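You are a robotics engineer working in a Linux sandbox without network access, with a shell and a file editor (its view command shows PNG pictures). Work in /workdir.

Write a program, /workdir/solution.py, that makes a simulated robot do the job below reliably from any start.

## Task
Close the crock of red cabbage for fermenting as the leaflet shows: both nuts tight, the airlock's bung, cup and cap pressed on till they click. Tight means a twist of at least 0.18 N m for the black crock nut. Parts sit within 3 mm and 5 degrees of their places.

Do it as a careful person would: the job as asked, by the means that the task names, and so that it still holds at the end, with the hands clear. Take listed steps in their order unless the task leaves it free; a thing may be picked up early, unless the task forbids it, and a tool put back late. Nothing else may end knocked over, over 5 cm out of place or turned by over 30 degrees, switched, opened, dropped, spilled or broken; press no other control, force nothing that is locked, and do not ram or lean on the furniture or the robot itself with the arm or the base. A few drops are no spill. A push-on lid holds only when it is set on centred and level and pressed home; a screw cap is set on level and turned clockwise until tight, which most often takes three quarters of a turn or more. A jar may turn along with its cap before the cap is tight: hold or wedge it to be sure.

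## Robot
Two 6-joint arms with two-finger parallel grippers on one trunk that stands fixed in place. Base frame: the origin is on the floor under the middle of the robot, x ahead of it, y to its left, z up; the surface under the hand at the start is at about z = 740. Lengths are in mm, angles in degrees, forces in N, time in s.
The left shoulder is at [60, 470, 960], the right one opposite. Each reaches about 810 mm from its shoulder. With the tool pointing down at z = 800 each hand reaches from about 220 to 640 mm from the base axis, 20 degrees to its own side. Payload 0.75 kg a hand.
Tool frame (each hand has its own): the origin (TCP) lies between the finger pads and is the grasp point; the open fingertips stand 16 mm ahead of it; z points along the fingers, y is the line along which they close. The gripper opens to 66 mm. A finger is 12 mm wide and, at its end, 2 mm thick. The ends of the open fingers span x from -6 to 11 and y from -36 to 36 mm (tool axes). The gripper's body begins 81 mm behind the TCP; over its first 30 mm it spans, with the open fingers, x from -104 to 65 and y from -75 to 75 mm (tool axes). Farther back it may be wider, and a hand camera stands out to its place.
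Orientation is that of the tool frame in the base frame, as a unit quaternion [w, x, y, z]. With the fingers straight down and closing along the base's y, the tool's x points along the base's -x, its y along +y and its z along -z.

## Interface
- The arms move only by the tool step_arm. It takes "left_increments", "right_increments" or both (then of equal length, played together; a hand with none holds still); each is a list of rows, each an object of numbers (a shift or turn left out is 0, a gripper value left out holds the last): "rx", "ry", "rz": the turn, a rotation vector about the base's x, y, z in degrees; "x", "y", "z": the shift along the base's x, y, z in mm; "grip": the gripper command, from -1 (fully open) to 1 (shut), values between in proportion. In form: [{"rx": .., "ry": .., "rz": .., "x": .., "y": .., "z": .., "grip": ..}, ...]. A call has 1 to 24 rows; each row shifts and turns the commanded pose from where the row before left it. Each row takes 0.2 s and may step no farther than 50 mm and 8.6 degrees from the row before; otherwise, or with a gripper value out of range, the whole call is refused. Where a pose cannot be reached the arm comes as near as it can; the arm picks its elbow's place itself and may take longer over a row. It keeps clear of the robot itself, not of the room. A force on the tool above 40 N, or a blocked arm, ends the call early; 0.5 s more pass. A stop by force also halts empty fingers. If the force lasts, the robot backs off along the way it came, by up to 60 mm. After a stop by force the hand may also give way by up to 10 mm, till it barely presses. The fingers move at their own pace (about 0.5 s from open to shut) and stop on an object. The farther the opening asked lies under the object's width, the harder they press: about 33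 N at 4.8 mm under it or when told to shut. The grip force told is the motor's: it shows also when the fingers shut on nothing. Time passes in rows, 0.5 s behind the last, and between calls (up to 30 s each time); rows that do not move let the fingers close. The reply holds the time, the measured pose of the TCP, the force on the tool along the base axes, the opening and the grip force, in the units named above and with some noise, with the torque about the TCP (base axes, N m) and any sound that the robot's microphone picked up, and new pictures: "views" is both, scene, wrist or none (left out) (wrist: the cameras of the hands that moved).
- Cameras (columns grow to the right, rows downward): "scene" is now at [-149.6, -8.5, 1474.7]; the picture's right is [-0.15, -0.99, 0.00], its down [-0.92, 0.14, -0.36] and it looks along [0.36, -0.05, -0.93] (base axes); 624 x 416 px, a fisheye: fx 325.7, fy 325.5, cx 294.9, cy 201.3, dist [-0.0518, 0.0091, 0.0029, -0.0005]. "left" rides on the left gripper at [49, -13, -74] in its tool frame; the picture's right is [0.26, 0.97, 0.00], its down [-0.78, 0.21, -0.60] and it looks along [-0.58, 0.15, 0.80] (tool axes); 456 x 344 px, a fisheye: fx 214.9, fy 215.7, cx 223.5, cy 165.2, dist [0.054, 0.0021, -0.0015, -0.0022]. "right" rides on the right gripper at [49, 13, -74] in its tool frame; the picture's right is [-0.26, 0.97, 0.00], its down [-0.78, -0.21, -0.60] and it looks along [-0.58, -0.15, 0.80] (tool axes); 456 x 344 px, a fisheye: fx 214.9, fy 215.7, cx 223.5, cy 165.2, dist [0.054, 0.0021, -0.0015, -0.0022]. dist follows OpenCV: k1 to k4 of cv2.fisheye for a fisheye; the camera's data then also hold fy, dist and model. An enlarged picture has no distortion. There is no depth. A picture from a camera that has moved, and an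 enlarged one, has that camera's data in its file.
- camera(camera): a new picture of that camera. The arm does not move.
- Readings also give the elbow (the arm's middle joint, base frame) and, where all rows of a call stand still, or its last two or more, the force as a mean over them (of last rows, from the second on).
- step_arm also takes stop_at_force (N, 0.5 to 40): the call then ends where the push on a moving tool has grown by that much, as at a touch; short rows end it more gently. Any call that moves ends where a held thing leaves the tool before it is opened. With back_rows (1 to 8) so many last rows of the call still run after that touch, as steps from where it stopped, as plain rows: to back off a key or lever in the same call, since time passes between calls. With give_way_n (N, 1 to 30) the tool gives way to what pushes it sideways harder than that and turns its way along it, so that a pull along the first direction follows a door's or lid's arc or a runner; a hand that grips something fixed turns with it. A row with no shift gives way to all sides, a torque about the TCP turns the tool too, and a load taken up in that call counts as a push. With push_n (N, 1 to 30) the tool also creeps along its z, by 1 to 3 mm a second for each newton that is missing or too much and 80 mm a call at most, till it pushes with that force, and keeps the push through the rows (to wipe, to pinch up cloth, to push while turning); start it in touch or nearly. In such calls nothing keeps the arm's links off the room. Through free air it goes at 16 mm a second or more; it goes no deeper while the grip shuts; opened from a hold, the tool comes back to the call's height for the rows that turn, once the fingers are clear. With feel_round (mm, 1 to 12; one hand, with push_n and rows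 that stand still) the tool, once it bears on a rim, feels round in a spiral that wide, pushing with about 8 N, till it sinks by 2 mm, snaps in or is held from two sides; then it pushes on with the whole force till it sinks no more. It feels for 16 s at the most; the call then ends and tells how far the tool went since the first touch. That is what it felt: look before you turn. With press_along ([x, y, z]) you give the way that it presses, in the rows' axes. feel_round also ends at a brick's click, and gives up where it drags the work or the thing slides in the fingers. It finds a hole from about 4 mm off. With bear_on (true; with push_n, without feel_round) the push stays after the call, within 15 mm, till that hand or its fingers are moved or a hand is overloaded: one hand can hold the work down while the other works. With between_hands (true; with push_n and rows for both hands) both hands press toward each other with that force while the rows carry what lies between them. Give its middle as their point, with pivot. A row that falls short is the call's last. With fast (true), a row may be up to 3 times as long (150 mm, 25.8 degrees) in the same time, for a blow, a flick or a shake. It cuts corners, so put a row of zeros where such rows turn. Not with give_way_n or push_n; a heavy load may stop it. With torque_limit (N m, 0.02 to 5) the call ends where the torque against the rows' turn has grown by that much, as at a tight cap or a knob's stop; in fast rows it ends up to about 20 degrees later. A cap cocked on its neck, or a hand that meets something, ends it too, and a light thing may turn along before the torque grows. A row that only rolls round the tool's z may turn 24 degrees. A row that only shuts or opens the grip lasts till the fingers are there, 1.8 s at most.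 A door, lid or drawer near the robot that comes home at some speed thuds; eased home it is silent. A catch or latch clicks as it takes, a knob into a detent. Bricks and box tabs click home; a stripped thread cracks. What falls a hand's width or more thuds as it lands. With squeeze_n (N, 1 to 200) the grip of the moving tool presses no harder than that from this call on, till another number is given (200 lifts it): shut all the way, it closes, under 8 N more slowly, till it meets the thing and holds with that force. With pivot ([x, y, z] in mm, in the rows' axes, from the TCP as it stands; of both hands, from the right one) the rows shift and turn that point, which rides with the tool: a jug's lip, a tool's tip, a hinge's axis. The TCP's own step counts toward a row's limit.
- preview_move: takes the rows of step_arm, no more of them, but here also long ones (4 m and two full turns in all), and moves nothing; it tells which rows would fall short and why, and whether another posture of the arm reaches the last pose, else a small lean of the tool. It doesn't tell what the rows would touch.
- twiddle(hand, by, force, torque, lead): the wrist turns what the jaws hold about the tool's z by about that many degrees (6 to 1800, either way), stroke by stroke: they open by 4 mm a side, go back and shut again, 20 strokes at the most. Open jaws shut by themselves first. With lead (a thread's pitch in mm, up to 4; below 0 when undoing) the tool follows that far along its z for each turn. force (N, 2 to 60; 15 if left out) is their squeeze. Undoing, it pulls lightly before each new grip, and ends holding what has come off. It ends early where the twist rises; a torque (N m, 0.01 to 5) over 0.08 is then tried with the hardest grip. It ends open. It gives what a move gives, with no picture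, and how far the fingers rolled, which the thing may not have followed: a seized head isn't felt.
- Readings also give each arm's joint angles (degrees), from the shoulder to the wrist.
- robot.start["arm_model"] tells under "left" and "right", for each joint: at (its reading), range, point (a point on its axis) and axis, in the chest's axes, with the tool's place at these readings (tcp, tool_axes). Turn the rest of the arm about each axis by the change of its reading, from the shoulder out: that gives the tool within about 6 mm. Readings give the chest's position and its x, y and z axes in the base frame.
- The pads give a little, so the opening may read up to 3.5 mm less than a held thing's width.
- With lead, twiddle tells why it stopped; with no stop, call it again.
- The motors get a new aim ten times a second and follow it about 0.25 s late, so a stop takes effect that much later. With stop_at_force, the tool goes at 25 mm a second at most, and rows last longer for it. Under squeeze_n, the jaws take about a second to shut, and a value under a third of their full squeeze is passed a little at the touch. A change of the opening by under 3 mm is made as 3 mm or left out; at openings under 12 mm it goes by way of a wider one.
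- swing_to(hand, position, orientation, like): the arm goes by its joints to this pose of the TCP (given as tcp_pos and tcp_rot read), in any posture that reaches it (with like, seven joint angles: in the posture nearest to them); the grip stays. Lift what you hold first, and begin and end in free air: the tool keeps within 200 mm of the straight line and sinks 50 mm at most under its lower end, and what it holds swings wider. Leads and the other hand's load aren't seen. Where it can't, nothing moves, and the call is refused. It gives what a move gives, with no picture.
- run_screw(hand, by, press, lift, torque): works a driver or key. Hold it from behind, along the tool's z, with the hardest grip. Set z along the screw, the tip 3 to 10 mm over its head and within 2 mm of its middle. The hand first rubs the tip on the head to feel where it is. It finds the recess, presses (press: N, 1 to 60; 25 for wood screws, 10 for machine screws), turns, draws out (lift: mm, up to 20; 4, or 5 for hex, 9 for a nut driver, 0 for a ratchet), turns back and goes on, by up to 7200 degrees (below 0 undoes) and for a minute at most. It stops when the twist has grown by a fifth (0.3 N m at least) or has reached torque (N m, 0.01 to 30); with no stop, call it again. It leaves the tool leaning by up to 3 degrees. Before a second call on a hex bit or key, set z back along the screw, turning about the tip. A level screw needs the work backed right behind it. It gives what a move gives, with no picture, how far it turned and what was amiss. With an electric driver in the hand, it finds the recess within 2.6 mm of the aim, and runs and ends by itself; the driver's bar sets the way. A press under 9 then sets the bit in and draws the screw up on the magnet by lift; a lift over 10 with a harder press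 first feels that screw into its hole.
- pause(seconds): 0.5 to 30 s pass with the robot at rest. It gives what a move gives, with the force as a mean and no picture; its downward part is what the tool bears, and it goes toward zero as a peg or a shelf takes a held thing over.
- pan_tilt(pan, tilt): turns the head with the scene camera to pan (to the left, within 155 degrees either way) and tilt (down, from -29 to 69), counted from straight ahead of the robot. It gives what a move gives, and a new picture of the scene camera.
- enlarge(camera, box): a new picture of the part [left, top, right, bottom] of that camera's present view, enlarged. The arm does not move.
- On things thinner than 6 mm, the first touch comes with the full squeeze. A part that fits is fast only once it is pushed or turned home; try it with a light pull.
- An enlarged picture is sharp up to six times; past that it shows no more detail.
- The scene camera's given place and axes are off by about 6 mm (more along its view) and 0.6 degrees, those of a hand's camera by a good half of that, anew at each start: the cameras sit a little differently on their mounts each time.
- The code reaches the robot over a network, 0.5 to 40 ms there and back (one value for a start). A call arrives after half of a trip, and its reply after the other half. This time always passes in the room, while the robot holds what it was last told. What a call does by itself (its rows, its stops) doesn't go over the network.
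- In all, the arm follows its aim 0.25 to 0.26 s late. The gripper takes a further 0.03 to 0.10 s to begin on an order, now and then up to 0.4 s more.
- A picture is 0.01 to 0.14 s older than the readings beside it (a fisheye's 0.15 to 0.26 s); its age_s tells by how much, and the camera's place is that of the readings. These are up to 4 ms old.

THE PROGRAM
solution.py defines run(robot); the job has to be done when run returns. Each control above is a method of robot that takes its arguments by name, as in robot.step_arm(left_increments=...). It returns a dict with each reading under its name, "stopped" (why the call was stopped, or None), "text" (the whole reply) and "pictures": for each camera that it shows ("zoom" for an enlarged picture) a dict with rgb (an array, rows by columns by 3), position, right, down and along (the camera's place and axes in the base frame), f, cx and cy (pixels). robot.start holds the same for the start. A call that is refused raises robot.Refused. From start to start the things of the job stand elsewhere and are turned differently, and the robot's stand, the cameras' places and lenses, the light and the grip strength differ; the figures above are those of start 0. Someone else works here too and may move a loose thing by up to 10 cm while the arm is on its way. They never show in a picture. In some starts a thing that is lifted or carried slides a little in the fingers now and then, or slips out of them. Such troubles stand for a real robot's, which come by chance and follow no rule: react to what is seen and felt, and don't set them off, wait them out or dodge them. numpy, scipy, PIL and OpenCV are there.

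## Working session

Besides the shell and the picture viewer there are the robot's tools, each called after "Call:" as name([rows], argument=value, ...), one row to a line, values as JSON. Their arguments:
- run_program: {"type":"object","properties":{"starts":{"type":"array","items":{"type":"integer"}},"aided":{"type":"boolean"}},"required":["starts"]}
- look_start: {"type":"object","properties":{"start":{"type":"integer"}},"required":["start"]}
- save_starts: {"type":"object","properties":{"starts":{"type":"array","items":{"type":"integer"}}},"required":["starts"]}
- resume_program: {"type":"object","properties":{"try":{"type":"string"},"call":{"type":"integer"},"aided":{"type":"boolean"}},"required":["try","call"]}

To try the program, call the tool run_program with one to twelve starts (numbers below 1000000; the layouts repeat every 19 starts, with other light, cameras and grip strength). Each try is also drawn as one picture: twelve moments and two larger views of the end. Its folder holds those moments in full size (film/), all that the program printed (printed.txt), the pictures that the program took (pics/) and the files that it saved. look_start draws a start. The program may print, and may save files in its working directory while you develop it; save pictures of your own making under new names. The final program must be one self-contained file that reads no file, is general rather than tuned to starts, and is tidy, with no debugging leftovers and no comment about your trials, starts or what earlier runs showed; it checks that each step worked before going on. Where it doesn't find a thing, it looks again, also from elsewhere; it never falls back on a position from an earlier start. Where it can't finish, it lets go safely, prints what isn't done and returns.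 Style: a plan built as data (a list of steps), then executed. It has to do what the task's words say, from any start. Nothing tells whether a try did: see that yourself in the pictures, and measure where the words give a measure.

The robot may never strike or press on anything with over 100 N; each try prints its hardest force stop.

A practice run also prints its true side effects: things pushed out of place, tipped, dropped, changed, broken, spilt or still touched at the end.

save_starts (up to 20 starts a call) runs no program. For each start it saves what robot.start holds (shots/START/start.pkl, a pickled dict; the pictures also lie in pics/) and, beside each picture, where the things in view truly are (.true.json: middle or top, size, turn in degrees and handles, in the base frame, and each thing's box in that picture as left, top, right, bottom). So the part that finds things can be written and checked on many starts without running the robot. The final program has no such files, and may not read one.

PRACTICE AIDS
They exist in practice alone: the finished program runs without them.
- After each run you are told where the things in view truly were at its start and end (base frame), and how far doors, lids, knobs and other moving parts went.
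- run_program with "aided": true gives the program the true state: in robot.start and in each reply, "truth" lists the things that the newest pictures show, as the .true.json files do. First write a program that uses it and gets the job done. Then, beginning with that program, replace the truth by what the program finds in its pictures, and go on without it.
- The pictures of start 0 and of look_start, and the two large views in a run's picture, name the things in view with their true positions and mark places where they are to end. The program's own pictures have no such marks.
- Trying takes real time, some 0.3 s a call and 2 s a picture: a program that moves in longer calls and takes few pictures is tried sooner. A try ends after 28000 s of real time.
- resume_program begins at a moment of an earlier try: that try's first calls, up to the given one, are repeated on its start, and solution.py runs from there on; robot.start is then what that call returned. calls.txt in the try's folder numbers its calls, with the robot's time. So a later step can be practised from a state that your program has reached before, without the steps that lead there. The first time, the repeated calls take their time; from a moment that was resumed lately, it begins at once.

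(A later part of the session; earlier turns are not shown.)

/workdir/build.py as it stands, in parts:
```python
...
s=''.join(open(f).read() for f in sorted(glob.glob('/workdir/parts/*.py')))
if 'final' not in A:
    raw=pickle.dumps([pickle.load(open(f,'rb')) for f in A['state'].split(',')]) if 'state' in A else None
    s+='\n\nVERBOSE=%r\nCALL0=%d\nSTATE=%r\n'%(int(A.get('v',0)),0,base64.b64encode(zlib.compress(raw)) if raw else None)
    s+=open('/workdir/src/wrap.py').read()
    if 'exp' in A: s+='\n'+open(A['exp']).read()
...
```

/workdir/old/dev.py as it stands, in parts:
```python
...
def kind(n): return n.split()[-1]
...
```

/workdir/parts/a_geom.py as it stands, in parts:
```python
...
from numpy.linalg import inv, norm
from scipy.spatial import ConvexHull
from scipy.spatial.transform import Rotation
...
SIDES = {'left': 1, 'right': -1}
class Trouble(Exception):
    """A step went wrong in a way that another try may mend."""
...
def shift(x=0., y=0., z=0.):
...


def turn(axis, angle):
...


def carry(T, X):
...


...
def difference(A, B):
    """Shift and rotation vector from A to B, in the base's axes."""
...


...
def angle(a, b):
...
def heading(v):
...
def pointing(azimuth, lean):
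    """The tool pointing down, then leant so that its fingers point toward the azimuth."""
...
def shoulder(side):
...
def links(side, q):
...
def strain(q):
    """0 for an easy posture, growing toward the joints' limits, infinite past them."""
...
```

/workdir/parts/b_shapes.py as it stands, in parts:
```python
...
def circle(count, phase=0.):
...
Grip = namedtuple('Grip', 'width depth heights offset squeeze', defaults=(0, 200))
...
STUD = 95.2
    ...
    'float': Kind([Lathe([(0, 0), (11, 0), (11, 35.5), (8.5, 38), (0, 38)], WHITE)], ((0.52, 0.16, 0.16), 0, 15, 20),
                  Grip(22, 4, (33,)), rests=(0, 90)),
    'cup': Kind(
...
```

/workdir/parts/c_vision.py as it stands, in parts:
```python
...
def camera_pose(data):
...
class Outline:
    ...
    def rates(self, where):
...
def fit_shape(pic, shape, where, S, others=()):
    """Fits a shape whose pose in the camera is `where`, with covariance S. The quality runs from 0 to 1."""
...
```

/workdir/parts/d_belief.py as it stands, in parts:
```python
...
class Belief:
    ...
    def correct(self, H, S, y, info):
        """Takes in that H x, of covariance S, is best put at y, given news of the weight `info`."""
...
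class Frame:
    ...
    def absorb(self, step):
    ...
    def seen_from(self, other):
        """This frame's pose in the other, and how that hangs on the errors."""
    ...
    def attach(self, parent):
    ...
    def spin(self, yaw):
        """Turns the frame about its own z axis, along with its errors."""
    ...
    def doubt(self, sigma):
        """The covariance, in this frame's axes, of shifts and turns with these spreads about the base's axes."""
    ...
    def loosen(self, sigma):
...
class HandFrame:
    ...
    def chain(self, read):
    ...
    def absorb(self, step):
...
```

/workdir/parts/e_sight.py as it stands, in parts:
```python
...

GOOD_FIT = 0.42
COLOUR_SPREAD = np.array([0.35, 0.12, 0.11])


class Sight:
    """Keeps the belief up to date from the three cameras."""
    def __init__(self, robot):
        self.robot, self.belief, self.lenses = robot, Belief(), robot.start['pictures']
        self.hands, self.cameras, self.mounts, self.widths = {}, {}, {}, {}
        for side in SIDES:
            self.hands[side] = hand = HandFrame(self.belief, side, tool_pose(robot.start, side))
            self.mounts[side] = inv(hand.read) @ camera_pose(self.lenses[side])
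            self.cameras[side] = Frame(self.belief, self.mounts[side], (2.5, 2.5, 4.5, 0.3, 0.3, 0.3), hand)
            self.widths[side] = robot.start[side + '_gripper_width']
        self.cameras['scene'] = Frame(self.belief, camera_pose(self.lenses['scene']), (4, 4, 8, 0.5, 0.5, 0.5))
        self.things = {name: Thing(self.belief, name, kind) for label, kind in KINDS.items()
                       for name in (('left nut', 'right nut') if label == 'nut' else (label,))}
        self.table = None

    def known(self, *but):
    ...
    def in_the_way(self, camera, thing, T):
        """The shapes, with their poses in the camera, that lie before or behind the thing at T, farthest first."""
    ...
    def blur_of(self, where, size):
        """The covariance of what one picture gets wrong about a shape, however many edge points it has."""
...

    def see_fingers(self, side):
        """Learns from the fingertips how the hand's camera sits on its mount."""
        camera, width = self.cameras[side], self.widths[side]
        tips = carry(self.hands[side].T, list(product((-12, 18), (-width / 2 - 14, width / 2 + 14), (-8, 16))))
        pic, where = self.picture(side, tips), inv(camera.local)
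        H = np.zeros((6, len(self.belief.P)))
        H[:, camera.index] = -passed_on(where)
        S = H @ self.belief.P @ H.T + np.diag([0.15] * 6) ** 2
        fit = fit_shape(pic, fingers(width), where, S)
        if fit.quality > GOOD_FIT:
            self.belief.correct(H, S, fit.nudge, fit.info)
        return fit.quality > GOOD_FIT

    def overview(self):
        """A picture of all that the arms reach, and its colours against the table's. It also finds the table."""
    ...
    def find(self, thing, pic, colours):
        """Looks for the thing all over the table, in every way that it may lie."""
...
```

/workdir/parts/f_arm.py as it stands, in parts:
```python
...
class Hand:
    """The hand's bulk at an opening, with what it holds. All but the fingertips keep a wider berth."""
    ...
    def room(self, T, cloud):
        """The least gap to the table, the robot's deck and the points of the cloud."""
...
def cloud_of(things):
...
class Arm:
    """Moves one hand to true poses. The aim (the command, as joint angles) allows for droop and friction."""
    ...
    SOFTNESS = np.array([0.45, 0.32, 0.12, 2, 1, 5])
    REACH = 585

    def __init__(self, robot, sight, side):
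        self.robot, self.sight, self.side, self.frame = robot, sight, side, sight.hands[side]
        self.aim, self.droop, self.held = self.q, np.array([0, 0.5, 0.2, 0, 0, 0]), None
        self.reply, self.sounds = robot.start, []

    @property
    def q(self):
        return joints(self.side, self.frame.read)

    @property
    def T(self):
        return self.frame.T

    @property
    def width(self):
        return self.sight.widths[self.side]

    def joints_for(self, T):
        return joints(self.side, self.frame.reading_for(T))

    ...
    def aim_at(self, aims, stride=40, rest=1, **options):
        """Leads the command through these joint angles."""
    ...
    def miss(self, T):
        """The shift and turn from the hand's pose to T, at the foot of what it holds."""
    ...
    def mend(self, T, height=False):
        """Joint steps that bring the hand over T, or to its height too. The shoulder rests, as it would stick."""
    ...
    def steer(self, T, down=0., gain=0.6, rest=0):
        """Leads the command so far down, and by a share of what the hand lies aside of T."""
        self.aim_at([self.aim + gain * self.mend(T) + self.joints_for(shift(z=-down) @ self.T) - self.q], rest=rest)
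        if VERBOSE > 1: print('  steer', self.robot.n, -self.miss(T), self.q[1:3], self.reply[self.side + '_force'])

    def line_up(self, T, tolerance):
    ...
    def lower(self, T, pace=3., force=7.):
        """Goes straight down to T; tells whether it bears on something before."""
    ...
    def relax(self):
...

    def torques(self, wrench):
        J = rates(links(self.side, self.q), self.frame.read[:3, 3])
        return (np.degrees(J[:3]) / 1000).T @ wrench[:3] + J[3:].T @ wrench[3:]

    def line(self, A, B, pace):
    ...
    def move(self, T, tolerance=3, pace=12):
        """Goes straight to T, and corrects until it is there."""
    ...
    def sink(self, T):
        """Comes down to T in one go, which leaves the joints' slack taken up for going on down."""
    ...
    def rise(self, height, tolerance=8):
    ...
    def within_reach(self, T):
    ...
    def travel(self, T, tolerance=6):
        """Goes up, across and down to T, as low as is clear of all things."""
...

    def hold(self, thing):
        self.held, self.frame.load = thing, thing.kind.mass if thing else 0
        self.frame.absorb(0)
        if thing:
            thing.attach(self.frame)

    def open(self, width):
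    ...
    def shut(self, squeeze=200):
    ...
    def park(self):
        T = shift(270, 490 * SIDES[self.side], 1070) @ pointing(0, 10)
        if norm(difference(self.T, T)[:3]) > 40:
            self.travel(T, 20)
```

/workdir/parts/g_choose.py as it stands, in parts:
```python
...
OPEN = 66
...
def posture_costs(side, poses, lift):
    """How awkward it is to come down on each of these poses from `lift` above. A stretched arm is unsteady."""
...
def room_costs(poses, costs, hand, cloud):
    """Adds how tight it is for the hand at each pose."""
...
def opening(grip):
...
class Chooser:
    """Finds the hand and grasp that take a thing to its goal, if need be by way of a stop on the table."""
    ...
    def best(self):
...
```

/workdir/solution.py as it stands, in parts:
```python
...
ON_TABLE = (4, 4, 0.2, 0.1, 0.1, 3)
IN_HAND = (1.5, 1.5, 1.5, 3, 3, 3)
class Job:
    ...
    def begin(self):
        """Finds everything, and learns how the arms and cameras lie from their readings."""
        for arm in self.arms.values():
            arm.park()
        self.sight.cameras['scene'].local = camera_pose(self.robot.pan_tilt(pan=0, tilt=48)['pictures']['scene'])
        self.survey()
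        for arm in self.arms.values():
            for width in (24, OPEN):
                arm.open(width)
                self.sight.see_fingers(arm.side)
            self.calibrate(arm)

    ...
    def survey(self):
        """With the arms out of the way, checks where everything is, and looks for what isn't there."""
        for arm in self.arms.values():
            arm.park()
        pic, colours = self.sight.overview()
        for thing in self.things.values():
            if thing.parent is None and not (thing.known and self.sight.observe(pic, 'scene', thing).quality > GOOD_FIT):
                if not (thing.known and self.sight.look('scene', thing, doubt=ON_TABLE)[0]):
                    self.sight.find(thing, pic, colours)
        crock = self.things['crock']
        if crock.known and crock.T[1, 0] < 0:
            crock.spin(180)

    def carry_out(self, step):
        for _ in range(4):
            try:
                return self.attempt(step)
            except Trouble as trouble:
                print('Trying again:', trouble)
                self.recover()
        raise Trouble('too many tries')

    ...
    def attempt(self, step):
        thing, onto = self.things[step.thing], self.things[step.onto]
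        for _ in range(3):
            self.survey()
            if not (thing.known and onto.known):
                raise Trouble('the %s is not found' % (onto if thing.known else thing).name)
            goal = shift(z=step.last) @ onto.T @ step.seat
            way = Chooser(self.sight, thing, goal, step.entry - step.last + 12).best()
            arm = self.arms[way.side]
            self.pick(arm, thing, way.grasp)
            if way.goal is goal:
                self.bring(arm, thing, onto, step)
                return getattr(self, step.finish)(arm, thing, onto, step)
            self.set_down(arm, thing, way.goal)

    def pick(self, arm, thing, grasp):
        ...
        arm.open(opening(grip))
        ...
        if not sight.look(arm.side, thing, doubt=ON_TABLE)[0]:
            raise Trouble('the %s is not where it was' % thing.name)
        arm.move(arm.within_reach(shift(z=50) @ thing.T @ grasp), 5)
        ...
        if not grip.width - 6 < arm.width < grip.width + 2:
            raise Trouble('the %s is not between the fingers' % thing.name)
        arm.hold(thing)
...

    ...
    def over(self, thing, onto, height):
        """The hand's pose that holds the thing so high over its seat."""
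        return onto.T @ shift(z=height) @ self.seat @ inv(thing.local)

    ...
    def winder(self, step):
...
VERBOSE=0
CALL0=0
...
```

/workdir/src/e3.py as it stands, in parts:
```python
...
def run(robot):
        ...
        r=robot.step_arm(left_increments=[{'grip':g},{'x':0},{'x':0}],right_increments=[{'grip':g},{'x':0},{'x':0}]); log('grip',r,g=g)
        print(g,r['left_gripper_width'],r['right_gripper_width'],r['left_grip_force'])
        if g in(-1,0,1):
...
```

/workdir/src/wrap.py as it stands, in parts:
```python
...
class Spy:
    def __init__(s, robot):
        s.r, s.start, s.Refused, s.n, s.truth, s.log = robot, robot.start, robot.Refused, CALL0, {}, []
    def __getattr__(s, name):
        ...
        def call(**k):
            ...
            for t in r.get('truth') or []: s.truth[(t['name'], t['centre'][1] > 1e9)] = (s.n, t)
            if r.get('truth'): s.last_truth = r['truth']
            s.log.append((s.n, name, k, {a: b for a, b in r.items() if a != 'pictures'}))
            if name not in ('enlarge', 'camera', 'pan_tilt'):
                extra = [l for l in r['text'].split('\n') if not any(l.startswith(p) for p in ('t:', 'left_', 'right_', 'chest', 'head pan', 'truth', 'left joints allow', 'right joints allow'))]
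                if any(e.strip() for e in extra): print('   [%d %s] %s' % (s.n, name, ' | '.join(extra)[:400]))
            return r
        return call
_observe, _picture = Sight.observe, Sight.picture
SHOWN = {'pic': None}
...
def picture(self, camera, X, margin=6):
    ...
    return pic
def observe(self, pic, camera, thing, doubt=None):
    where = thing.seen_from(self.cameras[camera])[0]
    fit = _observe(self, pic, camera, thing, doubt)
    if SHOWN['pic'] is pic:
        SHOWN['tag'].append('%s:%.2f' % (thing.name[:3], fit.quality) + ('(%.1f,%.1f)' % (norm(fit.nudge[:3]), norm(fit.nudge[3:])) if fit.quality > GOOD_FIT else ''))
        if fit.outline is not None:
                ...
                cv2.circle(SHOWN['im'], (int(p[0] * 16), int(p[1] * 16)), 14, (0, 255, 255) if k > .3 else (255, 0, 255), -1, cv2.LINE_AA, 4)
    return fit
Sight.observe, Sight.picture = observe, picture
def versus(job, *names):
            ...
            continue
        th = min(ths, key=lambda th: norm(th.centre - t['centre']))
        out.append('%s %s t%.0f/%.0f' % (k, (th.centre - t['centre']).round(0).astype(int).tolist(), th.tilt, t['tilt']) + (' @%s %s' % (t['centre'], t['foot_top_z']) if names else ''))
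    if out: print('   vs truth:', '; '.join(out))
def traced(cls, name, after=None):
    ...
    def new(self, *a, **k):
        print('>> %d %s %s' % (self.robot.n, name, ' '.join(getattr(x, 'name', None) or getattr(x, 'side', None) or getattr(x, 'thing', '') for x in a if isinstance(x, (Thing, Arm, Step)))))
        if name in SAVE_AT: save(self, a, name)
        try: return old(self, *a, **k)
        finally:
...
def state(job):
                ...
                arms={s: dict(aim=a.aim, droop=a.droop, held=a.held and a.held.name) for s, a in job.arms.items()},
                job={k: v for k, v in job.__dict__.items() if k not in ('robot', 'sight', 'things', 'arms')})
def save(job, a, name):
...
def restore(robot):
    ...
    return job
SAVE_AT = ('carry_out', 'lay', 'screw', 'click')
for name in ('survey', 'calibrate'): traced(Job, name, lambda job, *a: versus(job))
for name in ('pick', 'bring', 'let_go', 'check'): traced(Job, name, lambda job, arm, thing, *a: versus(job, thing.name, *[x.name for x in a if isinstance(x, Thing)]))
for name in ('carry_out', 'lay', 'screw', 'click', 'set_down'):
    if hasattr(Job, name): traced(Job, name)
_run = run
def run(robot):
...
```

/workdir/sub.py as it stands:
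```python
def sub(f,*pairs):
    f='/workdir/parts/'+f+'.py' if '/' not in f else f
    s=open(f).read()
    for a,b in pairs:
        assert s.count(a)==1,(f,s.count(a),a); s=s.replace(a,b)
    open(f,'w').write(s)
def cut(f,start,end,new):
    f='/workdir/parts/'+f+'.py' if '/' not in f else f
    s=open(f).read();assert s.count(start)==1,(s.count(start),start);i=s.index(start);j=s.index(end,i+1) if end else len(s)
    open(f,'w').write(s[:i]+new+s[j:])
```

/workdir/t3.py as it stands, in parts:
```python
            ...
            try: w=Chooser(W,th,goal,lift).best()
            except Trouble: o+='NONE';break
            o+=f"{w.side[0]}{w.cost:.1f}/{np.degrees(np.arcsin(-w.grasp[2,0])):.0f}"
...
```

```bash
cd /workdir && cp -r parts old/parts_ctx5a && cat > parts/g_wind.py <<'EOF'
# ---------------------------------------------------------------- Turning a nut

class Winder:
    """Turns a nut clockwise in strokes about its stud. The shoulder rests, as it would stick where it turns back."""
    GAP, PITCH, SNUG = 42, 1.0, 0.22
    SHARES = np.linspace(0, 1, 13)

    def __init__(self, sight, arms, nut, seat):
        self.sight, self.nut, self.seat = sight, nut, seat
        self.home, self.bias, self.share, self.excess = self.place, np.zeros(6), 0, 0
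        hand, cloud = Hand(self.GAP), cloud_of(sight.known(nut))
        for self.lean, self.arm in product(range(0, 55, 3), arms):
            self.half = min(75, np.degrees(np.arccos(1 - 14 / max(14, 200 * np.sin(np.radians(self.lean))))))
            middle = self.arm.joints_for(self.hand_at(self.home, 0.7 * self.half, self.lean))
            if middle[2] > 52:
                self.plan(middle[1])
                if np.isfinite(strain(self.path)).all() and min(hand.room(T, cloud) for T in self.poses) > 0:
                    return
        raise Trouble('no hand can turn the ' + nut.name)

    @property
    def place(self):
        return np.r_[self.nut.centre[:2], (self.nut.parent.T @ self.seat)[2, 3] + 14]

    @property
    def gap(self):
        """How far the nut stands over its seat."""
        return self.nut.local[2, 3] - self.seat[2, 3]

    def hand_at(self, place, yaw, lean):
        azimuth = heading(self.home - shoulder(self.arm.side))
        return shift(*place) @ pointing(azimuth + yaw, lean) @ shift(-2.8, 0, -10.5)

    def plan(self, level):
        """Lays out a stroke with the shoulder at this angle. It draws the nut a little toward where it first was."""
        pull, self.poses = np.clip(0.5 * (self.home - self.place), -1.2, 1.2), []
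        for share in self.SHARES:
            at, yaw, lean = self.place + share * pull, self.half * (1 - 2 * share), self.lean
            for _ in range(3):
                a, b = [self.arm.joints_for(self.hand_at(at, yaw, lean + more))[1] for more in (0, 1)]
                lean -= np.clip((a - level) / (b - a), -6, 6)
            self.poses.append(self.hand_at(at, yaw, lean))
        self.path = np.array([self.arm.joints_for(T) for T in self.poses])

    def aims(self, start, end):
        """The commands from one share of the stroke to another."""
        way = np.clip(np.gradient(self.path, axis=0) / 0.15, -1, 1) * (1 if end > start else -1)
        aims = self.path + way * Arm.FRICTION + self.bias
        aims[:, 1] = self.arm.aim[1]
        return list(interp1d(self.SHARES, aims, axis=0)(np.linspace(start, end, int(11.9 * abs(end - start)) + 2)))

    def look(self):
        sight, side = self.sight, self.arm.side
        pic = sight.picture(side, carry(self.nut.T, self.nut.cloud), 45)
        seen = [sight.observe(pic, side, thing, ON_TABLE, True) for thing in (sight.things['lid'], self.nut)]
        if not seen[1]:
            raise Trouble('the %s is not where it was' % self.nut.name)

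    def approach(self):
        arm = self.arm
        arm.open(self.GAP)
        arm.travel(arm.within_reach(shift(z=40) @ self.poses[0]))
        self.look()
        self.plan(self.path[0, 1])
        arm.move(arm.within_reach(shift(z=35) @ self.poses[0]), 4)
        arm.sink(shift(z=14) @ self.poses[0])
        arm.line_up(self.poses[0], 1.5)
        arm.lower(self.poses[0], 5)
        arm.aim_at([arm.aim - [0, 0.6, 0, 0, 0, 0]])

    def grip(self, squeeze):
        """Swings back, and grips the nut where it is now seen."""
        arm = self.arm
        if self.share:
            arm.aim_at(self.aims(self.share, 0), rest=0)
        self.look()
        self.plan(arm.q[1])
        for _ in range(5):
            if norm(arm.miss(self.poses[0])[:3] * [1, 1, 0.4]) < 1:
                break
            arm.aim_at([arm.aim + 0.6 * arm.mend(self.poses[0], True)], rest=0)
        self.bias += arm.aim - self.aims(0, 0)[0]
        arm.shut(squeeze)

    def stroke(self, squeeze, pace, enough):
        """Turns in steps of `pace` degrees. Tells whether the twists beyond a snug one have summed up to enough."""
        arm, shares = self.arm, np.linspace(0, 1, int(2 * self.half / pace) + 2)
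        self.grip(squeeze)
        twists = []
        for start, self.share in zip(shares, shares[1:]):
            arm.aim_at(self.aims(start, self.share)[int(start > 0):], rest=0)
            self.twist = arm.reply[arm.side + '_ft_torque'][2]
            twists.append(self.twist)
            self.excess = max(0, self.excess + self.twist - self.SNUG)
            if self.excess > enough:
                break
        print('  stroke', self.sight.robot.n, 'gap %.1f' % self.gap, 'drift', (self.place - self.home)[:2].round(1), twists, arm.width) #DEV
        arm.open(self.GAP)
        self.nut.absorb(np.r_[0, 0, -self.PITCH * self.share * self.half / 180, 0, 0, 0])
        self.nut.loosen((0, 0, 0.2, 0, 0, 0))
        self.nut.parent.loosen((1.5, 1.5, 0, 0, 0, 1))
        return self.excess > enough

    def run_down(self):
        if not any(self.gap < 0.9 or self.stroke(20, 40, 0.08) for _ in range(int(2000 / self.half))):
            raise Trouble('the %s does not go down its stud' % self.nut.name)

    def tighten(self):
        if not any(self.stroke(200, 8, 0.33) for _ in range(int(500 / self.half))) or self.gap > 1.8:
            raise Trouble('the %s does not get tight' % self.nut.name)


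EOF
cat > parts/h_work.py <<'EOF'
# ---------------------------------------------------------------- The job

# The thing goes onto another, to a seat in that one's frame. The heights count from the seat: at `entry` it begins
# to go in; it is let go at `drop`, or else lowered till it bears, which is at `stop` before it is turned or pressed.
Step = namedtuple('Step', 'action thing onto seat entry drop stop', defaults=(0, 0, 0))
LEFT_STUD, RIGHT_STUD = shift(STUD, 0, 119.3), shift(-STUD, 0, 119.3)
PLAN = [
    Step('lay', 'press', 'crock', shift(z=55), entry=52),
    Step('lay', 'weight', 'press', shift(z=5.07), entry=37, drop=6),
    Step('lay', 'gasket', 'crock', shift(z=100.7), entry=6, drop=5.5),
    Step('lay', 'lid', 'crock', shift(z=109.3), entry=23.4),
    Step('screw_on', 'left nut', 'crock', LEFT_STUD, entry=13.4, stop=6),
    Step('screw_on', 'right nut', 'crock', RIGHT_STUD, entry=13.4, stop=6),
    Step('tighten', 'right nut', 'crock', RIGHT_STUD),
    Step('tighten', 'left nut', 'crock', LEFT_STUD),
    Step('press_home', 'bung', 'lid', shift(z=14.9), entry=13.1, stop=6),
    Step('press_home', 'cup', 'bung', shift(z=8), entry=16, stop=6),
    Step('lay', 'float', 'cup', shift(z=19), entry=43, drop=19),
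    Step('press_home', 'cap', 'cup', shift(z=54.4), entry=7.6, stop=5),
]


class Job:
    def __init__(self, robot):
        self.robot, self.sight = robot, Sight(robot)
        self.things = self.sight.things
        self.arms = {side: Arm(robot, self.sight, side) for side in SIDES}
        self.seat = self.origin = self.winder = None

    def parts(self, step):
        return self.things[step.thing], self.things[step.onto]

    # Finding things

    def begin(self):
        """Finds everything, and learns how the arms and cameras lie from their readings."""
        self.park()
        self.sight.cameras['scene'].local = camera_pose(self.robot.pan_tilt(pan=0, tilt=48)['pictures']['scene'])
        self.survey()
        for arm in self.arms.values():
            for width in (24, OPEN):
                arm.open(width)
                self.sight.see_fingers(arm.side)
            self.calibrate(arm)

    def calibrate(self, arm):
        crock, sign = self.things['crock'], SIDES[arm.side]
        for back, aside, height, azimuth, lean in ((150, 150, 1010, -40, 15), (130, 60, 960, -75, 25),
                                                   (170, 40, 930, -10, 10), (60, 130, 940, -40, -10)):
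            T = shift(crock.T[0, 3] - back, crock.T[1, 3] + sign * aside, height) @ pointing(sign * azimuth, lean)
            arm.travel(arm.within_reach(T), 20)
            pic = self.sight.picture(arm.side, carry(self.sight.cameras[arm.side].T, circle(8) + [0, 0, 0.9]), 0)
            for thing in sorted(self.sight.known(self.things['leaflet']), key=lambda thing: -thing.radius):
                self.sight.observe(pic, arm.side, thing)
        arm.park()

    def park(self, but=None):
        for arm in self.arms.values():
            if arm is not but:
                arm.park()

    def landmark(self, thing):
        """What shows best where the thing is: for the crock, its lid once that is on."""
        return self.things['lid'] if self.things['lid'].parent is thing else thing

    def survey(self):
        """With the arms out of the way, checks where everything is, and looks for what isn't there."""
        self.park()
        sight = self.sight
        pic, colours = sight.overview()
        for thing in self.things.values():
            shown = self.landmark(thing)
            if thing.parent is None and not (thing.known and (sight.observe(pic, 'scene', shown, ON_TABLE, True)
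                                                              or sight.look('scene', shown, ON_TABLE, True))):
                sight.find(shown, pic, colours)
        crock = self.things['crock']
        if crock.known and crock.T[1, 0] < 0:
            crock.spin(180)

    # Taking things up and putting them down

    def fetch(self, step):
        """Gives the arm that holds the thing in a way fit for the step."""
        thing, onto = self.parts(step)
        for _ in range(4):
            self.survey()
            if not (thing.known and onto.root.known):
                raise Trouble('the %s is not found' % (onto.root if thing.known else thing).name)
            for arm in self.arms.values():
                if arm.held is thing:
                    return arm
            goal = shift(z=step.drop) @ onto.T @ step.seat
            way = Chooser(self.sight, thing, goal, step.entry - step.drop + 12).best()
            arm = self.arms[way.side]
            self.pick(arm, thing, way.grasp)
            if way.goal is goal:
                return arm
            self.set_down(arm, way.goal)
        raise Trouble('no hold on the %s fits' % thing.name)

    def pick(self, arm, thing, grasp):
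        grip, sight = thing.kind.grip, self.sight
        arm.open(opening(grip))
        arm.travel(arm.within_reach(shift(z=55) @ thing.T @ grasp))
        if not sight.look(arm.side, thing, ON_TABLE):
            raise Trouble('the %s is not where it was' % thing.name)
        arm.move(arm.within_reach(shift(z=50) @ thing.T @ grasp), 5)
        arm.sink(shift(z=24) @ thing.T @ grasp)
        sight.look(arm.side, thing, ON_TABLE)
        arm.line_up(thing.T @ grasp, 1.5)
        arm.lower(thing.T @ grasp, 6)
        sight.look(arm.side, thing, ON_TABLE)
        arm.line_up(thing.T @ grasp, 0.8)
        arm.shut(grip.squeeze)
        print('gripped', thing.name, arm.width, arm.reply[arm.side + '_grip_force']) #DEV
        if not arm.grips(thing):
            raise Trouble('the %s is not between the fingers' % thing.name)
        self.origin = thing.T
        arm.hold(thing)
        thing.loosen(IN_HAND)
        arm.rise(45)
        sight.look(arm.side, thing, np.multiply(IN_HAND, 3))

    def let_go(self, arm, onto=None):
        thing = arm.held
        arm.open(min(OPEN, thing.kind.grip.width + 6))
        arm.hold(None)
        thing.attach(onto)
        thing.loosen((1, 1, 5, 1, 1, 1))
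        if onto:
            onto.root.loosen((1.5, 1.5, 0, 0, 0, 1))
        seen = []
        for height in (25, 40):
            arm.rise(height)
            seen.append(self.sight.look(arm.side, thing, IN_HAND))
        print('laid', thing.name, difference(np.eye(4), thing.local), seen) #DEV
        return any(seen)

    def set_down(self, arm, goal):
        T = goal @ inv(arm.held.local)
        arm.travel(arm.within_reach(shift(z=30) @ T))
        arm.lower(shift(z=-8) @ T, 5)
        arm.relax()
        self.let_go(arm)

    # Setting a thing onto another

    def best_turn(self, arm, step):
        """Of the turns about its axis that leave the thing the same on its seat, the handiest."""
        thing, onto = self.parts(step)
        turns = np.array([turn('z', yaw) for yaw in range(0, 360, thing.kind.period or 10)])
        poses = shift(z=step.drop) @ onto.T @ step.seat @ turns @ inv(thing.local)
        costs = posture_costs(arm.side, poses, step.entry - step.drop + 12)
        roomy = room_costs(poses, costs, Hand(arm.width + 4), cloud_of(self.sight.known(thing)))
        return turns[(roomy if np.isfinite(roomy.min()) else costs).argmin()]

    def over(self, step, height):
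        """The hand's pose that holds the thing so high over its seat."""
        thing, onto = self.parts(step)
        return onto.T @ shift(z=height) @ self.seat @ inv(thing.local)

    def check(self, arm, step):
        """Looks again where the held thing and the one that takes it are."""
        thing, onto = self.parts(step)
        if not arm.grips(thing):
            raise Trouble('the %s has slipped out of the fingers' % thing.name)
        seen = []
        for camera in (arm.side, 'scene'):
            self.sight.look(camera, thing, IN_HAND)
            seen += [self.sight.look(camera, target, ON_TABLE, True)
                     for target in dict.fromkeys((self.landmark(onto.root), onto))]
        print('offset', difference(onto.T @ self.seat, thing.T), seen) #DEV
        if not any(seen):
            raise Trouble('the %s is not where it was' % onto.name)

    def sits(self, step, height):
        """Whether the thing is centred and level over its seat, and no more than so high."""
        thing, onto = self.parts(step)
        T = inv(onto.T @ step.seat) @ thing.T
        return norm(T[:2, 3]) < 3.5 and T[2, 3] < height + 3 and angle(T[:3, 2], (0, 0, 1)) < 5

    def insert(self, step):
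        """Fetches the thing and lowers it into its place. Gives the arm, which still holds it."""
        arm = self.fetch(step)
        self.seat = step.seat @ self.best_turn(arm, step)
        arm.travel(arm.within_reach(self.over(step, step.entry + 40)))
        for _ in range(3):
            self.check(arm, step)
            if arm.aside(self.over(step, 0)) > 4:
                arm.move(arm.within_reach(self.over(step, step.entry + 40)), 4)
            arm.sink(self.over(step, step.entry + 18))
            self.check(arm, step)
            arm.line_up(self.over(step, 0), 1.5)
            arm.lower(self.over(step, step.entry + 7))
            self.check(arm, step)
            arm.line_up(self.over(step, 0), 0.5)
            if arm.lower(self.over(step, step.drop or -6), 2.5):
                arm.relax()
            self.check(arm, step)
            if self.sits(step, step.drop + step.stop):
                return arm
            arm.move(arm.within_reach(self.over(step, step.entry + 40)), 4)
        raise Trouble('the %s does not go into its place' % step.thing)

    def leave(self, arm, step, height=0):
        """Lets go, and sees that the thing sits."""
        thing, onto = self.parts(step)
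        if not (self.let_go(arm, onto) and self.sits(step, height)):
            thing.attach(None)
            raise Trouble('the %s does not sit in its place' % thing.name)

    # The actions of the plan

    def lay(self, step):
        self.leave(self.insert(step), step)

    def screw_on(self, step):
        thing, onto = self.parts(step)
        if thing.parent is not onto:
            self.leave(self.insert(step), step, step.stop)
        self.wind(step).run_down()

    def tighten(self, step):
        self.wind(step).tighten()

    def wind(self, step):
        """Gives a winder whose hand is ready at the step's nut."""
        if not (self.winder and self.winder.nut.name == step.thing):
            self.leave_nut()
            self.survey()
            self.winder = Winder(self.sight, self.arms.values(), self.things[step.thing], step.seat)
            print('winder', self.winder.arm.side, self.winder.lean, self.winder.half) #DEV
            self.winder.approach()
        return self.winder

    def leave_nut(self):
        if self.winder:
            self.winder.arm.rise(50)
        self.winder = None

    def press_home(self, step):
        arm = self.insert(step)
        clicked = arm.press(self.over(step, 0))
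        self.leave(arm, step)
        if not clicked:
            raise Trouble('the %s has not clicked' % step.thing)

    # Carrying out the plan

    def carry_out(self, step):
        for tries in range(6):
            try:
                if tries:
                    self.recover(afresh=tries % 2 == 0)
                if self.winder and self.winder.nut.name != step.thing:
                    self.leave_nut()
                return getattr(self, step.action)(step)
            except Trouble as trouble:
                print('Trouble:', trouble)
        raise Trouble('too many tries')

    def recover(self, afresh):
        """Draws the hands back. To begin afresh, it puts what they still hold back where it came from."""
        self.winder = None
        for arm in self.arms.values():
            thing = arm.held
            if thing and not arm.grips(thing):
                arm.hold(None)
                thing.attach(None)
                thing.known = False
            if not arm.held:
                arm.open(min(OPEN, arm.width + 10))
            if not arm.parked:
                arm.rise(50)
            if arm.held and afresh:
                self.set_down(arm, self.origin)


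EOF
cat > parts/z_run.py <<'EOF'
def run(robot):
    job, to_do = Job(robot), list(PLAN)
    try:
        job.begin()
        while to_do:
            job.carry_out(to_do[0])
            to_do.pop(0)
    except Trouble as trouble:
        print('Giving up:', trouble)
    job.recover(afresh=True)
    job.park()
    for step in to_do:
        print('Not done:', step.action.replace('_', ' '), 'the', step.thing)
EOF
cat > tmp/ed.py <<'EOF'
from sub import *
sub('a_geom',("from scipy.spatial import ConvexHull","from scipy.interpolate import interp1d\nfrom scipy.spatial import ConvexHull"))
sub('d_belief',('''    @property
    def centre(self):''','''    @property
    def root(self):
        """The lowest thing of the stack that it is part of."""
        return self.parent.root if isinstance(self.parent, Thing) else self

    @property
    def centre(self):'''))
cut('e_sight','    def observe(self','    def see_fingers','''    def observe(self, pic, camera, thing, doubt=None, whole=False):
        """Fits the thing in the picture, and believes a good fit. With a doubt, it may have moved by that much:
        by itself, or with the whole stack that it is part of."""
        if pic is None:
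            return False
        where, H = thing.seen_from(self.cameras[camera])
        S = H @ self.belief.P @ H.T + self.blur_of(where, thing.radius)
        others, mover = self.in_the_way(camera, thing, thing.T), thing.root if whole else thing
        fit = fit_shape(pic, thing.kind.shape, where, S, others)
        if doubt is not None and fit.quality < 0.8:
            more = H[:, mover.index] @ mover.doubt(doubt) @ H[:, mover.index].T
            wider = fit_shape(pic, thing.kind.shape, where, S + more, others)
            if wider.quality > max(1.2 * fit.quality + 0.04, GOOD_FIT):
                fit, S = wider, S + more
                mover.loosen(doubt)
        if fit.quality > GOOD_FIT:
            self.belief.correct(H, S, fit.nudge, fit.info)
        self.last_fit = fit #DEV
        return fit.quality > GOOD_FIT

    def look(self, camera, thing, doubt=None, whole=False):
        """Takes a picture of the thing, and tells whether it is about where it is believed."""
        return self.observe(self.picture(camera, carry(thing.T, thing.cloud[::5])), camera, thing, doubt, whole)

''')
sub('e_sight',("GOOD_FIT = 0.42\n","GOOD_FIT = 0.42\nON_TABLE = (4, 4, 0.2, 0.1, 0.1, 3)\nIN_HAND = (1.5, 1.5, 1.5, 3, 3, 3)\n"))
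sub('f_arm',('''    def torques(self, wrench):
        J = rates(links(self.side, self.q), self.frame.read[:3, 3])
        return (np.degrees(J[:3]) / 1000).T @ wrench[:3] + J[3:].T @ wrench[3:]
''','''    def press(self, T):
        """Pushes straight down ever harder, keeping over T, and then eases off. Tells whether there was a click."""
        self.sounds.clear()
        for _ in range(30):
            if 'click' in str(self.sounds) or self.push > 33:
                break
            J = rates(self.frame.chain(self.frame.read)[0], (self.held or self).T[:3, 3])
            self.aim_at([self.aim - 2.5 * self.SOFTNESS * np.degrees(J[2]) / 1000 + 0.3 * self.mend(T)], rest=0)
            print('  press', self.robot.n, -self.miss(T), self.reply[self.side + '_force'], self.width) #DEV
        self.relax()
        return 'click' in str(self.sounds)
'''),
('''    def hold(self, thing):''','''    def grips(self, thing):
        return thing.kind.grip.width - 6 < self.width < thing.kind.grip.width + 2

    def hold(self, thing):'''),
('''        T = shift(270, 490 * SIDES[self.side], 1070) @ pointing(0, 10)
        if norm(difference(self.T, T)[:3]) > 40:
            self.travel(T, 20)
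''','''        if not self.parked:
            self.travel(self.home, 20)
'''),
('''    @property
    def push(self):''','''    @property
    def parked(self):
        return norm(difference(self.T, self.home)[:3]) < 40

    @property
    def push(self):'''),
('''        self.reply, self.sounds = robot.start, []
''','''        self.reply, self.sounds = robot.start, []
        self.home = shift(270, 490 * SIDES[side], 1070) @ pointing(0, 10)
'''),
("""        if VERBOSE > 1: print('  steer', self.robot.n, -self.miss(T), self.q[1:3], self.reply[self.side + '_force'])
""","""        if VERBOSE > 1: print('  steer', self.robot.n, -self.miss(T), self.q[1:3], self.reply[self.side + '_force']) #DEV
"""))
sub('b_shapes',("Grip(22, 4, (33,))","Grip(22, 4.5, (32,))"))
sub('/workdir/build.py',("if 'final' not in A:","if 'final' in A: s=''.join(l for l in s.splitlines(True) if '#DEV' not in l)\nelse:"))
sub('/workdir/src/wrap.py',("""def observe(self, pic, camera, thing, doubt=None):
    where = thing.seen_from(self.cameras[camera])[0]
    fit = _observe(self, pic, camera, thing, doubt)
    if SHOWN['pic'] is pic:
""","""def observe(self, pic, camera, thing, *a):
    where = thing.seen_from(self.cameras[camera])[0]
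    ok = _observe(self, pic, camera, thing, *a)
    if pic is not None and SHOWN['pic'] is pic:
        fit = self.last_fit
"""),("    return fit\nSight","    return ok\nSight"),
("job={k: v for k, v in job.__dict__.items() if k not in ('robot', 'sight', 'things', 'arms')}","job={k: v for k, v in job.__dict__.items() if k not in ('robot', 'sight', 'things', 'arms', 'winder')}"),
("""SAVE_AT = ('carry_out', 'lay', 'screw', 'click')
for name in ('survey', 'calibrate'): traced(Job, name, lambda job, *a: versus(job))
for name in ('pick', 'bring', 'let_go', 'check'): traced(Job, name, lambda job, arm, thing, *a: versus(job, thing.name, *[x.name for x in a if isinstance(x, Thing)]))
for name in ('carry_out', 'lay', 'screw', 'click', 'set_down'):
    if hasattr(Job, name): traced(Job, name)
""","""SAVE_AT = ('carry_out',)
traced(Job, 'survey', lambda job, *a: VERBOSE and versus(job))
traced(Job, 'pick', lambda job, arm, thing, *a: versus(job, thing.name))
for name in ('check', 'leave'): traced(Job, name, lambda job, arm, step, *a: versus(job, step.thing, step.onto))
for name in ('carry_out', 'set_down', 'recover', 'calibrate'): traced(Job, name)
"""),
("""        th = min(ths, key=lambda th: norm(th.centre - t['centre']))
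""","""        th = min(ths, key=lambda th: norm(th.centre - t['centre']))
        if names and k == 'nut' and norm(th.centre - t['centre']) > 40: continue
"""),
("""            if r.get('truth'): s.last_truth = r['truth']
""","""            if r.get('truth'): s.last_truth = r['truth']
            for t in r.get('truth') or []:
                nm = t['name'].split()[-1]
                if nm != 'nut' and 'yaw' in t:
                    o = s.where.get(nm)
                    if o and nm != getattr(s, 'busy', '') and norm(np.subtract(o[1], t['centre'])) > 3.5: print('   MOVED %s %s -> %s between %d and %d' % (nm, o[1], t['centre'], o[0], s.n))
                    s.where[nm] = (s.n, t['centre'])
"""),
("s.truth, s.log = robot, robot.start, robot.Refused, CALL0, {}, []","s.truth, s.log, s.where, s.busy = robot, robot.start, robot.Refused, CALL0, {}, [], {}, ''"),
("        if name in SAVE_AT: save(self, a, name)\n","        if name in SAVE_AT: save(self, a, name); self.robot.where.pop(self.robot.busy, 0); self.robot.busy = a[0].thing\n"))
EOF
./py tmp/ed.py
cat > src/x4.py <<'EOF'
def experiment(robot):
    job=restore(robot)
    for step in PLAN[6:]: job.carry_out(step)
    job.survey();versus(job);save(job,0,'end')
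EOF
python3 build.py exp=src/x4.py state=runs/026_start3/state_0861_end.pkl v=0
```

```text
1720 lines
```

Call:
resume_program(try="026_start3", call=861, aided=true)

```text
start 3: the program ran to its end; ended at 1511 s after 365 calls; force stops 0; side effects: kraut bung is still touched; picture: runs/029_start3/film.png
truly, at the start (base frame, mm): red cabbage crock middle [475.0, 70.0, 806.0], turned -90.0 degrees; cabbage press middle [298.0, 314.0, 761.0], turned -91.0 degrees; crock weight middle [321.0, 197.0, 752.0], turned -70.0 degrees; crock gasket middle [502.0, 302.0, 744.0], turned 51.0 degrees; crock lid middle [513.0, -156.0, 754.0], turned 2.0 degrees; airlock float middle [362.0, -68.0, 759.0], turned 119.0 degrees; black crock nut middle [286.0, 86.0, 749.0], turned -68.0 degrees; black crock nut middle [357.0, 27.0, 749.0], turned -15.0 degrees; airlock bung middle [345.0, 99.0, 752.0], turned -121.0 degrees; airlock cup middle [282.0, -151.0, 760.0], turned 141.0 degrees; airlock cap middle [316.0, -211.0, 750.0], turned -20.0 degrees; airlock holder middle [297.0, -58.0, 750.0], turned -82.0 degrees; fermenting crock leaflet middle [677.0, 80.0, 943.0], turned -90.0 degrees
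truly, at the end (base frame, mm): red cabbage crock middle [472.0, 66.0, 806.0], turned -92.0 degrees; crock gasket middle [471.0, 66.0, 844.0], turned -8.0 degrees; crock lid middle [472.0, 67.0, 863.0], turned 88.0 degrees; airlock float middle [362.0, -68.0, 759.0], turned 119.0 degrees; black crock nut middle [469.0, -29.0, 868.0], turned 136.0 degrees; black crock nut middle [474.0, 161.0, 868.0], turned -70.0 degrees; airlock bung middle [284.0, 143.0, 752.0], turned -127.0 degrees; airlock cup middle [282.0, -151.0, 760.0], turned 141.0 degrees; airlock cap middle [316.0, -211.0, 750.0], turned -20.0 degrees; airlock holder middle [297.0, -58.0, 750.0], turned -82.0 degrees; fermenting crock leaflet middle [685.0, 88.0, 943.0], turned -87.0 degrees
truly, parts that move: light switch rocker turns from -7 (shut) to 7 (open) degrees: 7 at the start, 7 to 7 on the way, 7 at the end
0.09, 0.1, 0.09] 28.1
  stroke 977 gap -0.2 drift [-2.1 -1.4] [0.04, 0.08, 0.18, 0.15, 0.13, 0.27, 0.28, 0.46] 28.1
>> 978 carry_out left nut
>> 979 survey 
winder left 0 75
  stroke 1016 gap 0.1 drift [ 2.2 -0.1] [0.09, 0.04, 0.1, 0.07, 0.08, 0.14, 0.07, 0.04, 0.07, 0.07, 0.03, 0.1, 0.13, 0.13, 0.07, 0.1, 0.07, 0.09, 0.12] 28.1
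  stroke 1044 gap -0.4 drift [ 2.6 -0.1] [0.14, 0.12, 0.15, 0.14, 0.1, 0.12, 0.1, 0.08, 0.09, 0.1, 0.11, 0.09, 0.06, 0.07, 0.09, 0.11, 0.13, 0.15, 0.11] 28.1
  stroke 1070 gap -0.9 drift [2.2 0.6] [0.14, 0.15, 0.18, 0.16, 0.15, 0.14, 0.17, 0.19, 0.17, 0.13, 0.12, 0.17, 0.19, 0.18, 0.18, 0.12, 0.14, 0.17, 0.12] 28.1
  stroke 1085 gap -1.4 drift [3.1 0.2] [0.19, 0.22, 0.25, 0.25, 0.25, 0.25, 0.27, 0.31, 0.61] 28.5
>> 1086 carry_out bung
>> 1087 survey 
>> 1090 pick left bung
gripped bung 0.0 22.5
   vs truth: bung [65, -44, 0] t0/0 @[284.0, 145.0, 752.0] [740.0, 764.0]
Trouble: the bung is not between the fingers
>> 1105 recover 
>> 1108 survey 
>> 1114 pick left bung
gripped bung 26.1 29.7
   vs truth: bung [4, 3, 0] t0/0 @[284.0, 144.0, 752.0] [740.0, 764.0]
Trouble: the bung is not between the fingers
>> 1129 recover 
>> 1132 survey 
>> 1136 pick left bung
gripped bung 25.7 32.2
   vs truth: bung [6, 3, 0] t0/1 @[282.0, 144.0, 752.0] [740.0, 764.0]
Trouble: the bung is not between the fingers
>> 1152 recover 
>> 1155 survey 
>> 1159 pick left bung
gripped bung 25.7 32.2
   vs truth: bung [3, 3, -1] t0/0 @[284.0, 143.0, 753.0] [741.0, 765.0]
Trouble: the bung is not between the fingers
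>> 1179 recover 
>> 1182 survey 
>> 1186 pick left bung
gripped bung 26.5 26.8
   vs truth: bung [3, 3, 0] t0/0 @[284.0, 143.0, 752.0] [740.0, 764.0]
Trouble: the bung is not between the fingers
>> 1202 recover 
>> 1205 survey 
>> 1209 pick left bung
gripped bung 26.1 31.7
   vs truth: bung [4, 3, 0] t0/1 @[284.0, 143.0, 752.0] [740.0, 764.0]
Trouble: the bung is not between the fingers
Traceback (most recent call last):
  File "solution.py", line 1713, in run
    try: (experiment if 'experiment' in globals() else _run)(spy)
         ~~~~~~~~~~~~~~~~~~~~~~~~~~~~~~~~~~~~~~~~~~~~~~~~~~~^^^^^
  File "solution.py", line 1719, in experiment
    for step in PLAN[6:]: job.carry_out(step)
                          ~~~~~~~~~~~~~^^^^^^
  File "solution.py", line 1674, in new
    try: return old(self, *a, **k)
                ~~~^^^^^^^^^^^^^^^
  File "solution.py", line 1570, in carry_out
    raise Trouble('too many tries')
<run_path>.Trouble: too many tries
```

```bash
cd /workdir && cut -c1-190 runs/029_start3/printed.txt | head -120
```

```text
>> 861 carry_out right nut
>> 861 survey 
winder right 21 36.421599439179474
  stroke 890 gap 1.0 drift [0.6 0.3] [0.08, 0.01, 0.05, 0.02, 0.0, 0.03, 0.05, 0.08, 0.0, 0.02] 28.9
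  stroke 909 gap 0.8 drift [1.6 0.2] [0.02, 0.04, 0.0, 0.04, 0.01, 0.02, 0.07, -0.05, 0.07, -0.01] 28.1
  stroke 925 gap 0.5 drift [ 1.9 -0.8] [-0.01, 0.06, 0.01, 0.01, 0.04, 0.02, 0.05, 0.1, -0.03, 0.11] 28.5
  stroke 944 gap 0.3 drift [1.7 0.3] [0.04, 0.0, 0.09, 0.07, 0.07, 0.06, 0.03, 0.05, 0.03, -0.07] 28.9
  stroke 960 gap 0.1 drift [ 2.  -0.1] [0.05, 0.08, 0.04, 0.06, 0.05, 0.04, 0.05, 0.09, 0.1, 0.09] 28.1
  stroke 977 gap -0.2 drift [-2.1 -1.4] [0.04, 0.08, 0.18, 0.15, 0.13, 0.27, 0.28, 0.46] 28.1
>> 978 carry_out left nut
>> 979 survey 
winder left 0 75
  stroke 1016 gap 0.1 drift [ 2.2 -0.1] [0.09, 0.04, 0.1, 0.07, 0.08, 0.14, 0.07, 0.04, 0.07, 0.07, 0.03, 0.1, 0.13, 0.13, 0.07, 0.1, 0.07, 0.09, 0.12] 28.1
  stroke 1044 gap -0.4 drift [ 2.6 -0.1] [0.14, 0.12, 0.15, 0.14, 0.1, 0.12, 0.1, 0.08, 0.09, 0.1, 0.11, 0.09, 0.06, 0.07, 0.09, 0.11, 0.13, 0.15, 0.11] 28.1
  stroke 1070 gap -0.9 drift [2.2 0.6] [0.14, 0.15, 0.18, 0.16, 0.15, 0.14, 0.17, 0.19, 0.17, 0.13, 0.12, 0.17, 0.19, 0.18, 0.18, 0.12, 0.14, 0.17, 0.12] 28.1
  stroke 1085 gap -1.4 drift [3.1 0.2] [0.19, 0.22, 0.25, 0.25, 0.25, 0.25, 0.27, 0.31, 0.61] 28.5
>> 1086 carry_out bung
>> 1087 survey 
>> 1090 pick left bung
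gripped bung 0.0 22.5
   vs truth: bung [65, -44, 0] t0/0 @[284.0, 145.0, 752.0] [740.0, 764.0]
Trouble: the bung is not between the fingers
>> 1105 recover 
>> 1108 survey 
>> 1114 pick left bung
gripped bung 26.1 29.7
   vs truth: bung [4, 3, 0] t0/0 @[284.0, 144.0, 752.0] [740.0, 764.0]
Trouble: the bung is not between the fingers
>> 1129 recover 
>> 1132 survey 
>> 1136 pick left bung
gripped bung 25.7 32.2
   vs truth: bung [6, 3, 0] t0/1 @[282.0, 144.0, 752.0] [740.0, 764.0]
Trouble: the bung is not between the fingers
>> 1152 recover 
>> 1155 survey 
>> 1159 pick left bung
gripped bung 25.7 32.2
   vs truth: bung [3, 3, -1] t0/0 @[284.0, 143.0, 753.0] [741.0, 765.0]
Trouble: the bung is not between the fingers
>> 1179 recover 
>> 1182 survey 
>> 1186 pick left bung
gripped bung 26.5 26.8
   vs truth: bung [3, 3, 0] t0/0 @[284.0, 143.0, 752.0] [740.0, 764.0]
Trouble: the bung is not between the fingers
>> 1202 recover 
>> 1205 survey 
>> 1209 pick left bung
gripped bung 26.1 31.7
   vs truth: bung [4, 3, 0] t0/1 @[284.0, 143.0, 752.0] [740.0, 764.0]
Trouble: the bung is not between the fingers
Traceback (most recent call last):
  File "solution.py", line 1713, in run
    try: (experiment if 'experiment' in globals() else _run)(spy)
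         ~~~~~~~~~~~~~~~~~~~~~~~~~~~~~~~~~~~~~~~~~~~~~~~~~~~^^^^^
  File "solution.py", line 1719, in experiment
    for step in PLAN[6:]: job.carry_out(step)
                          ~~~~~~~~~~~~~^^^^^^
  File "solution.py", line 1674, in new
    try: return old(self, *a, **k)
                ~~~^^^^^^^^^^^^^^^
  File "solution.py", line 1570, in carry_out
    raise Trouble('too many tries')
<run_path>.Trouble: too many tries
```

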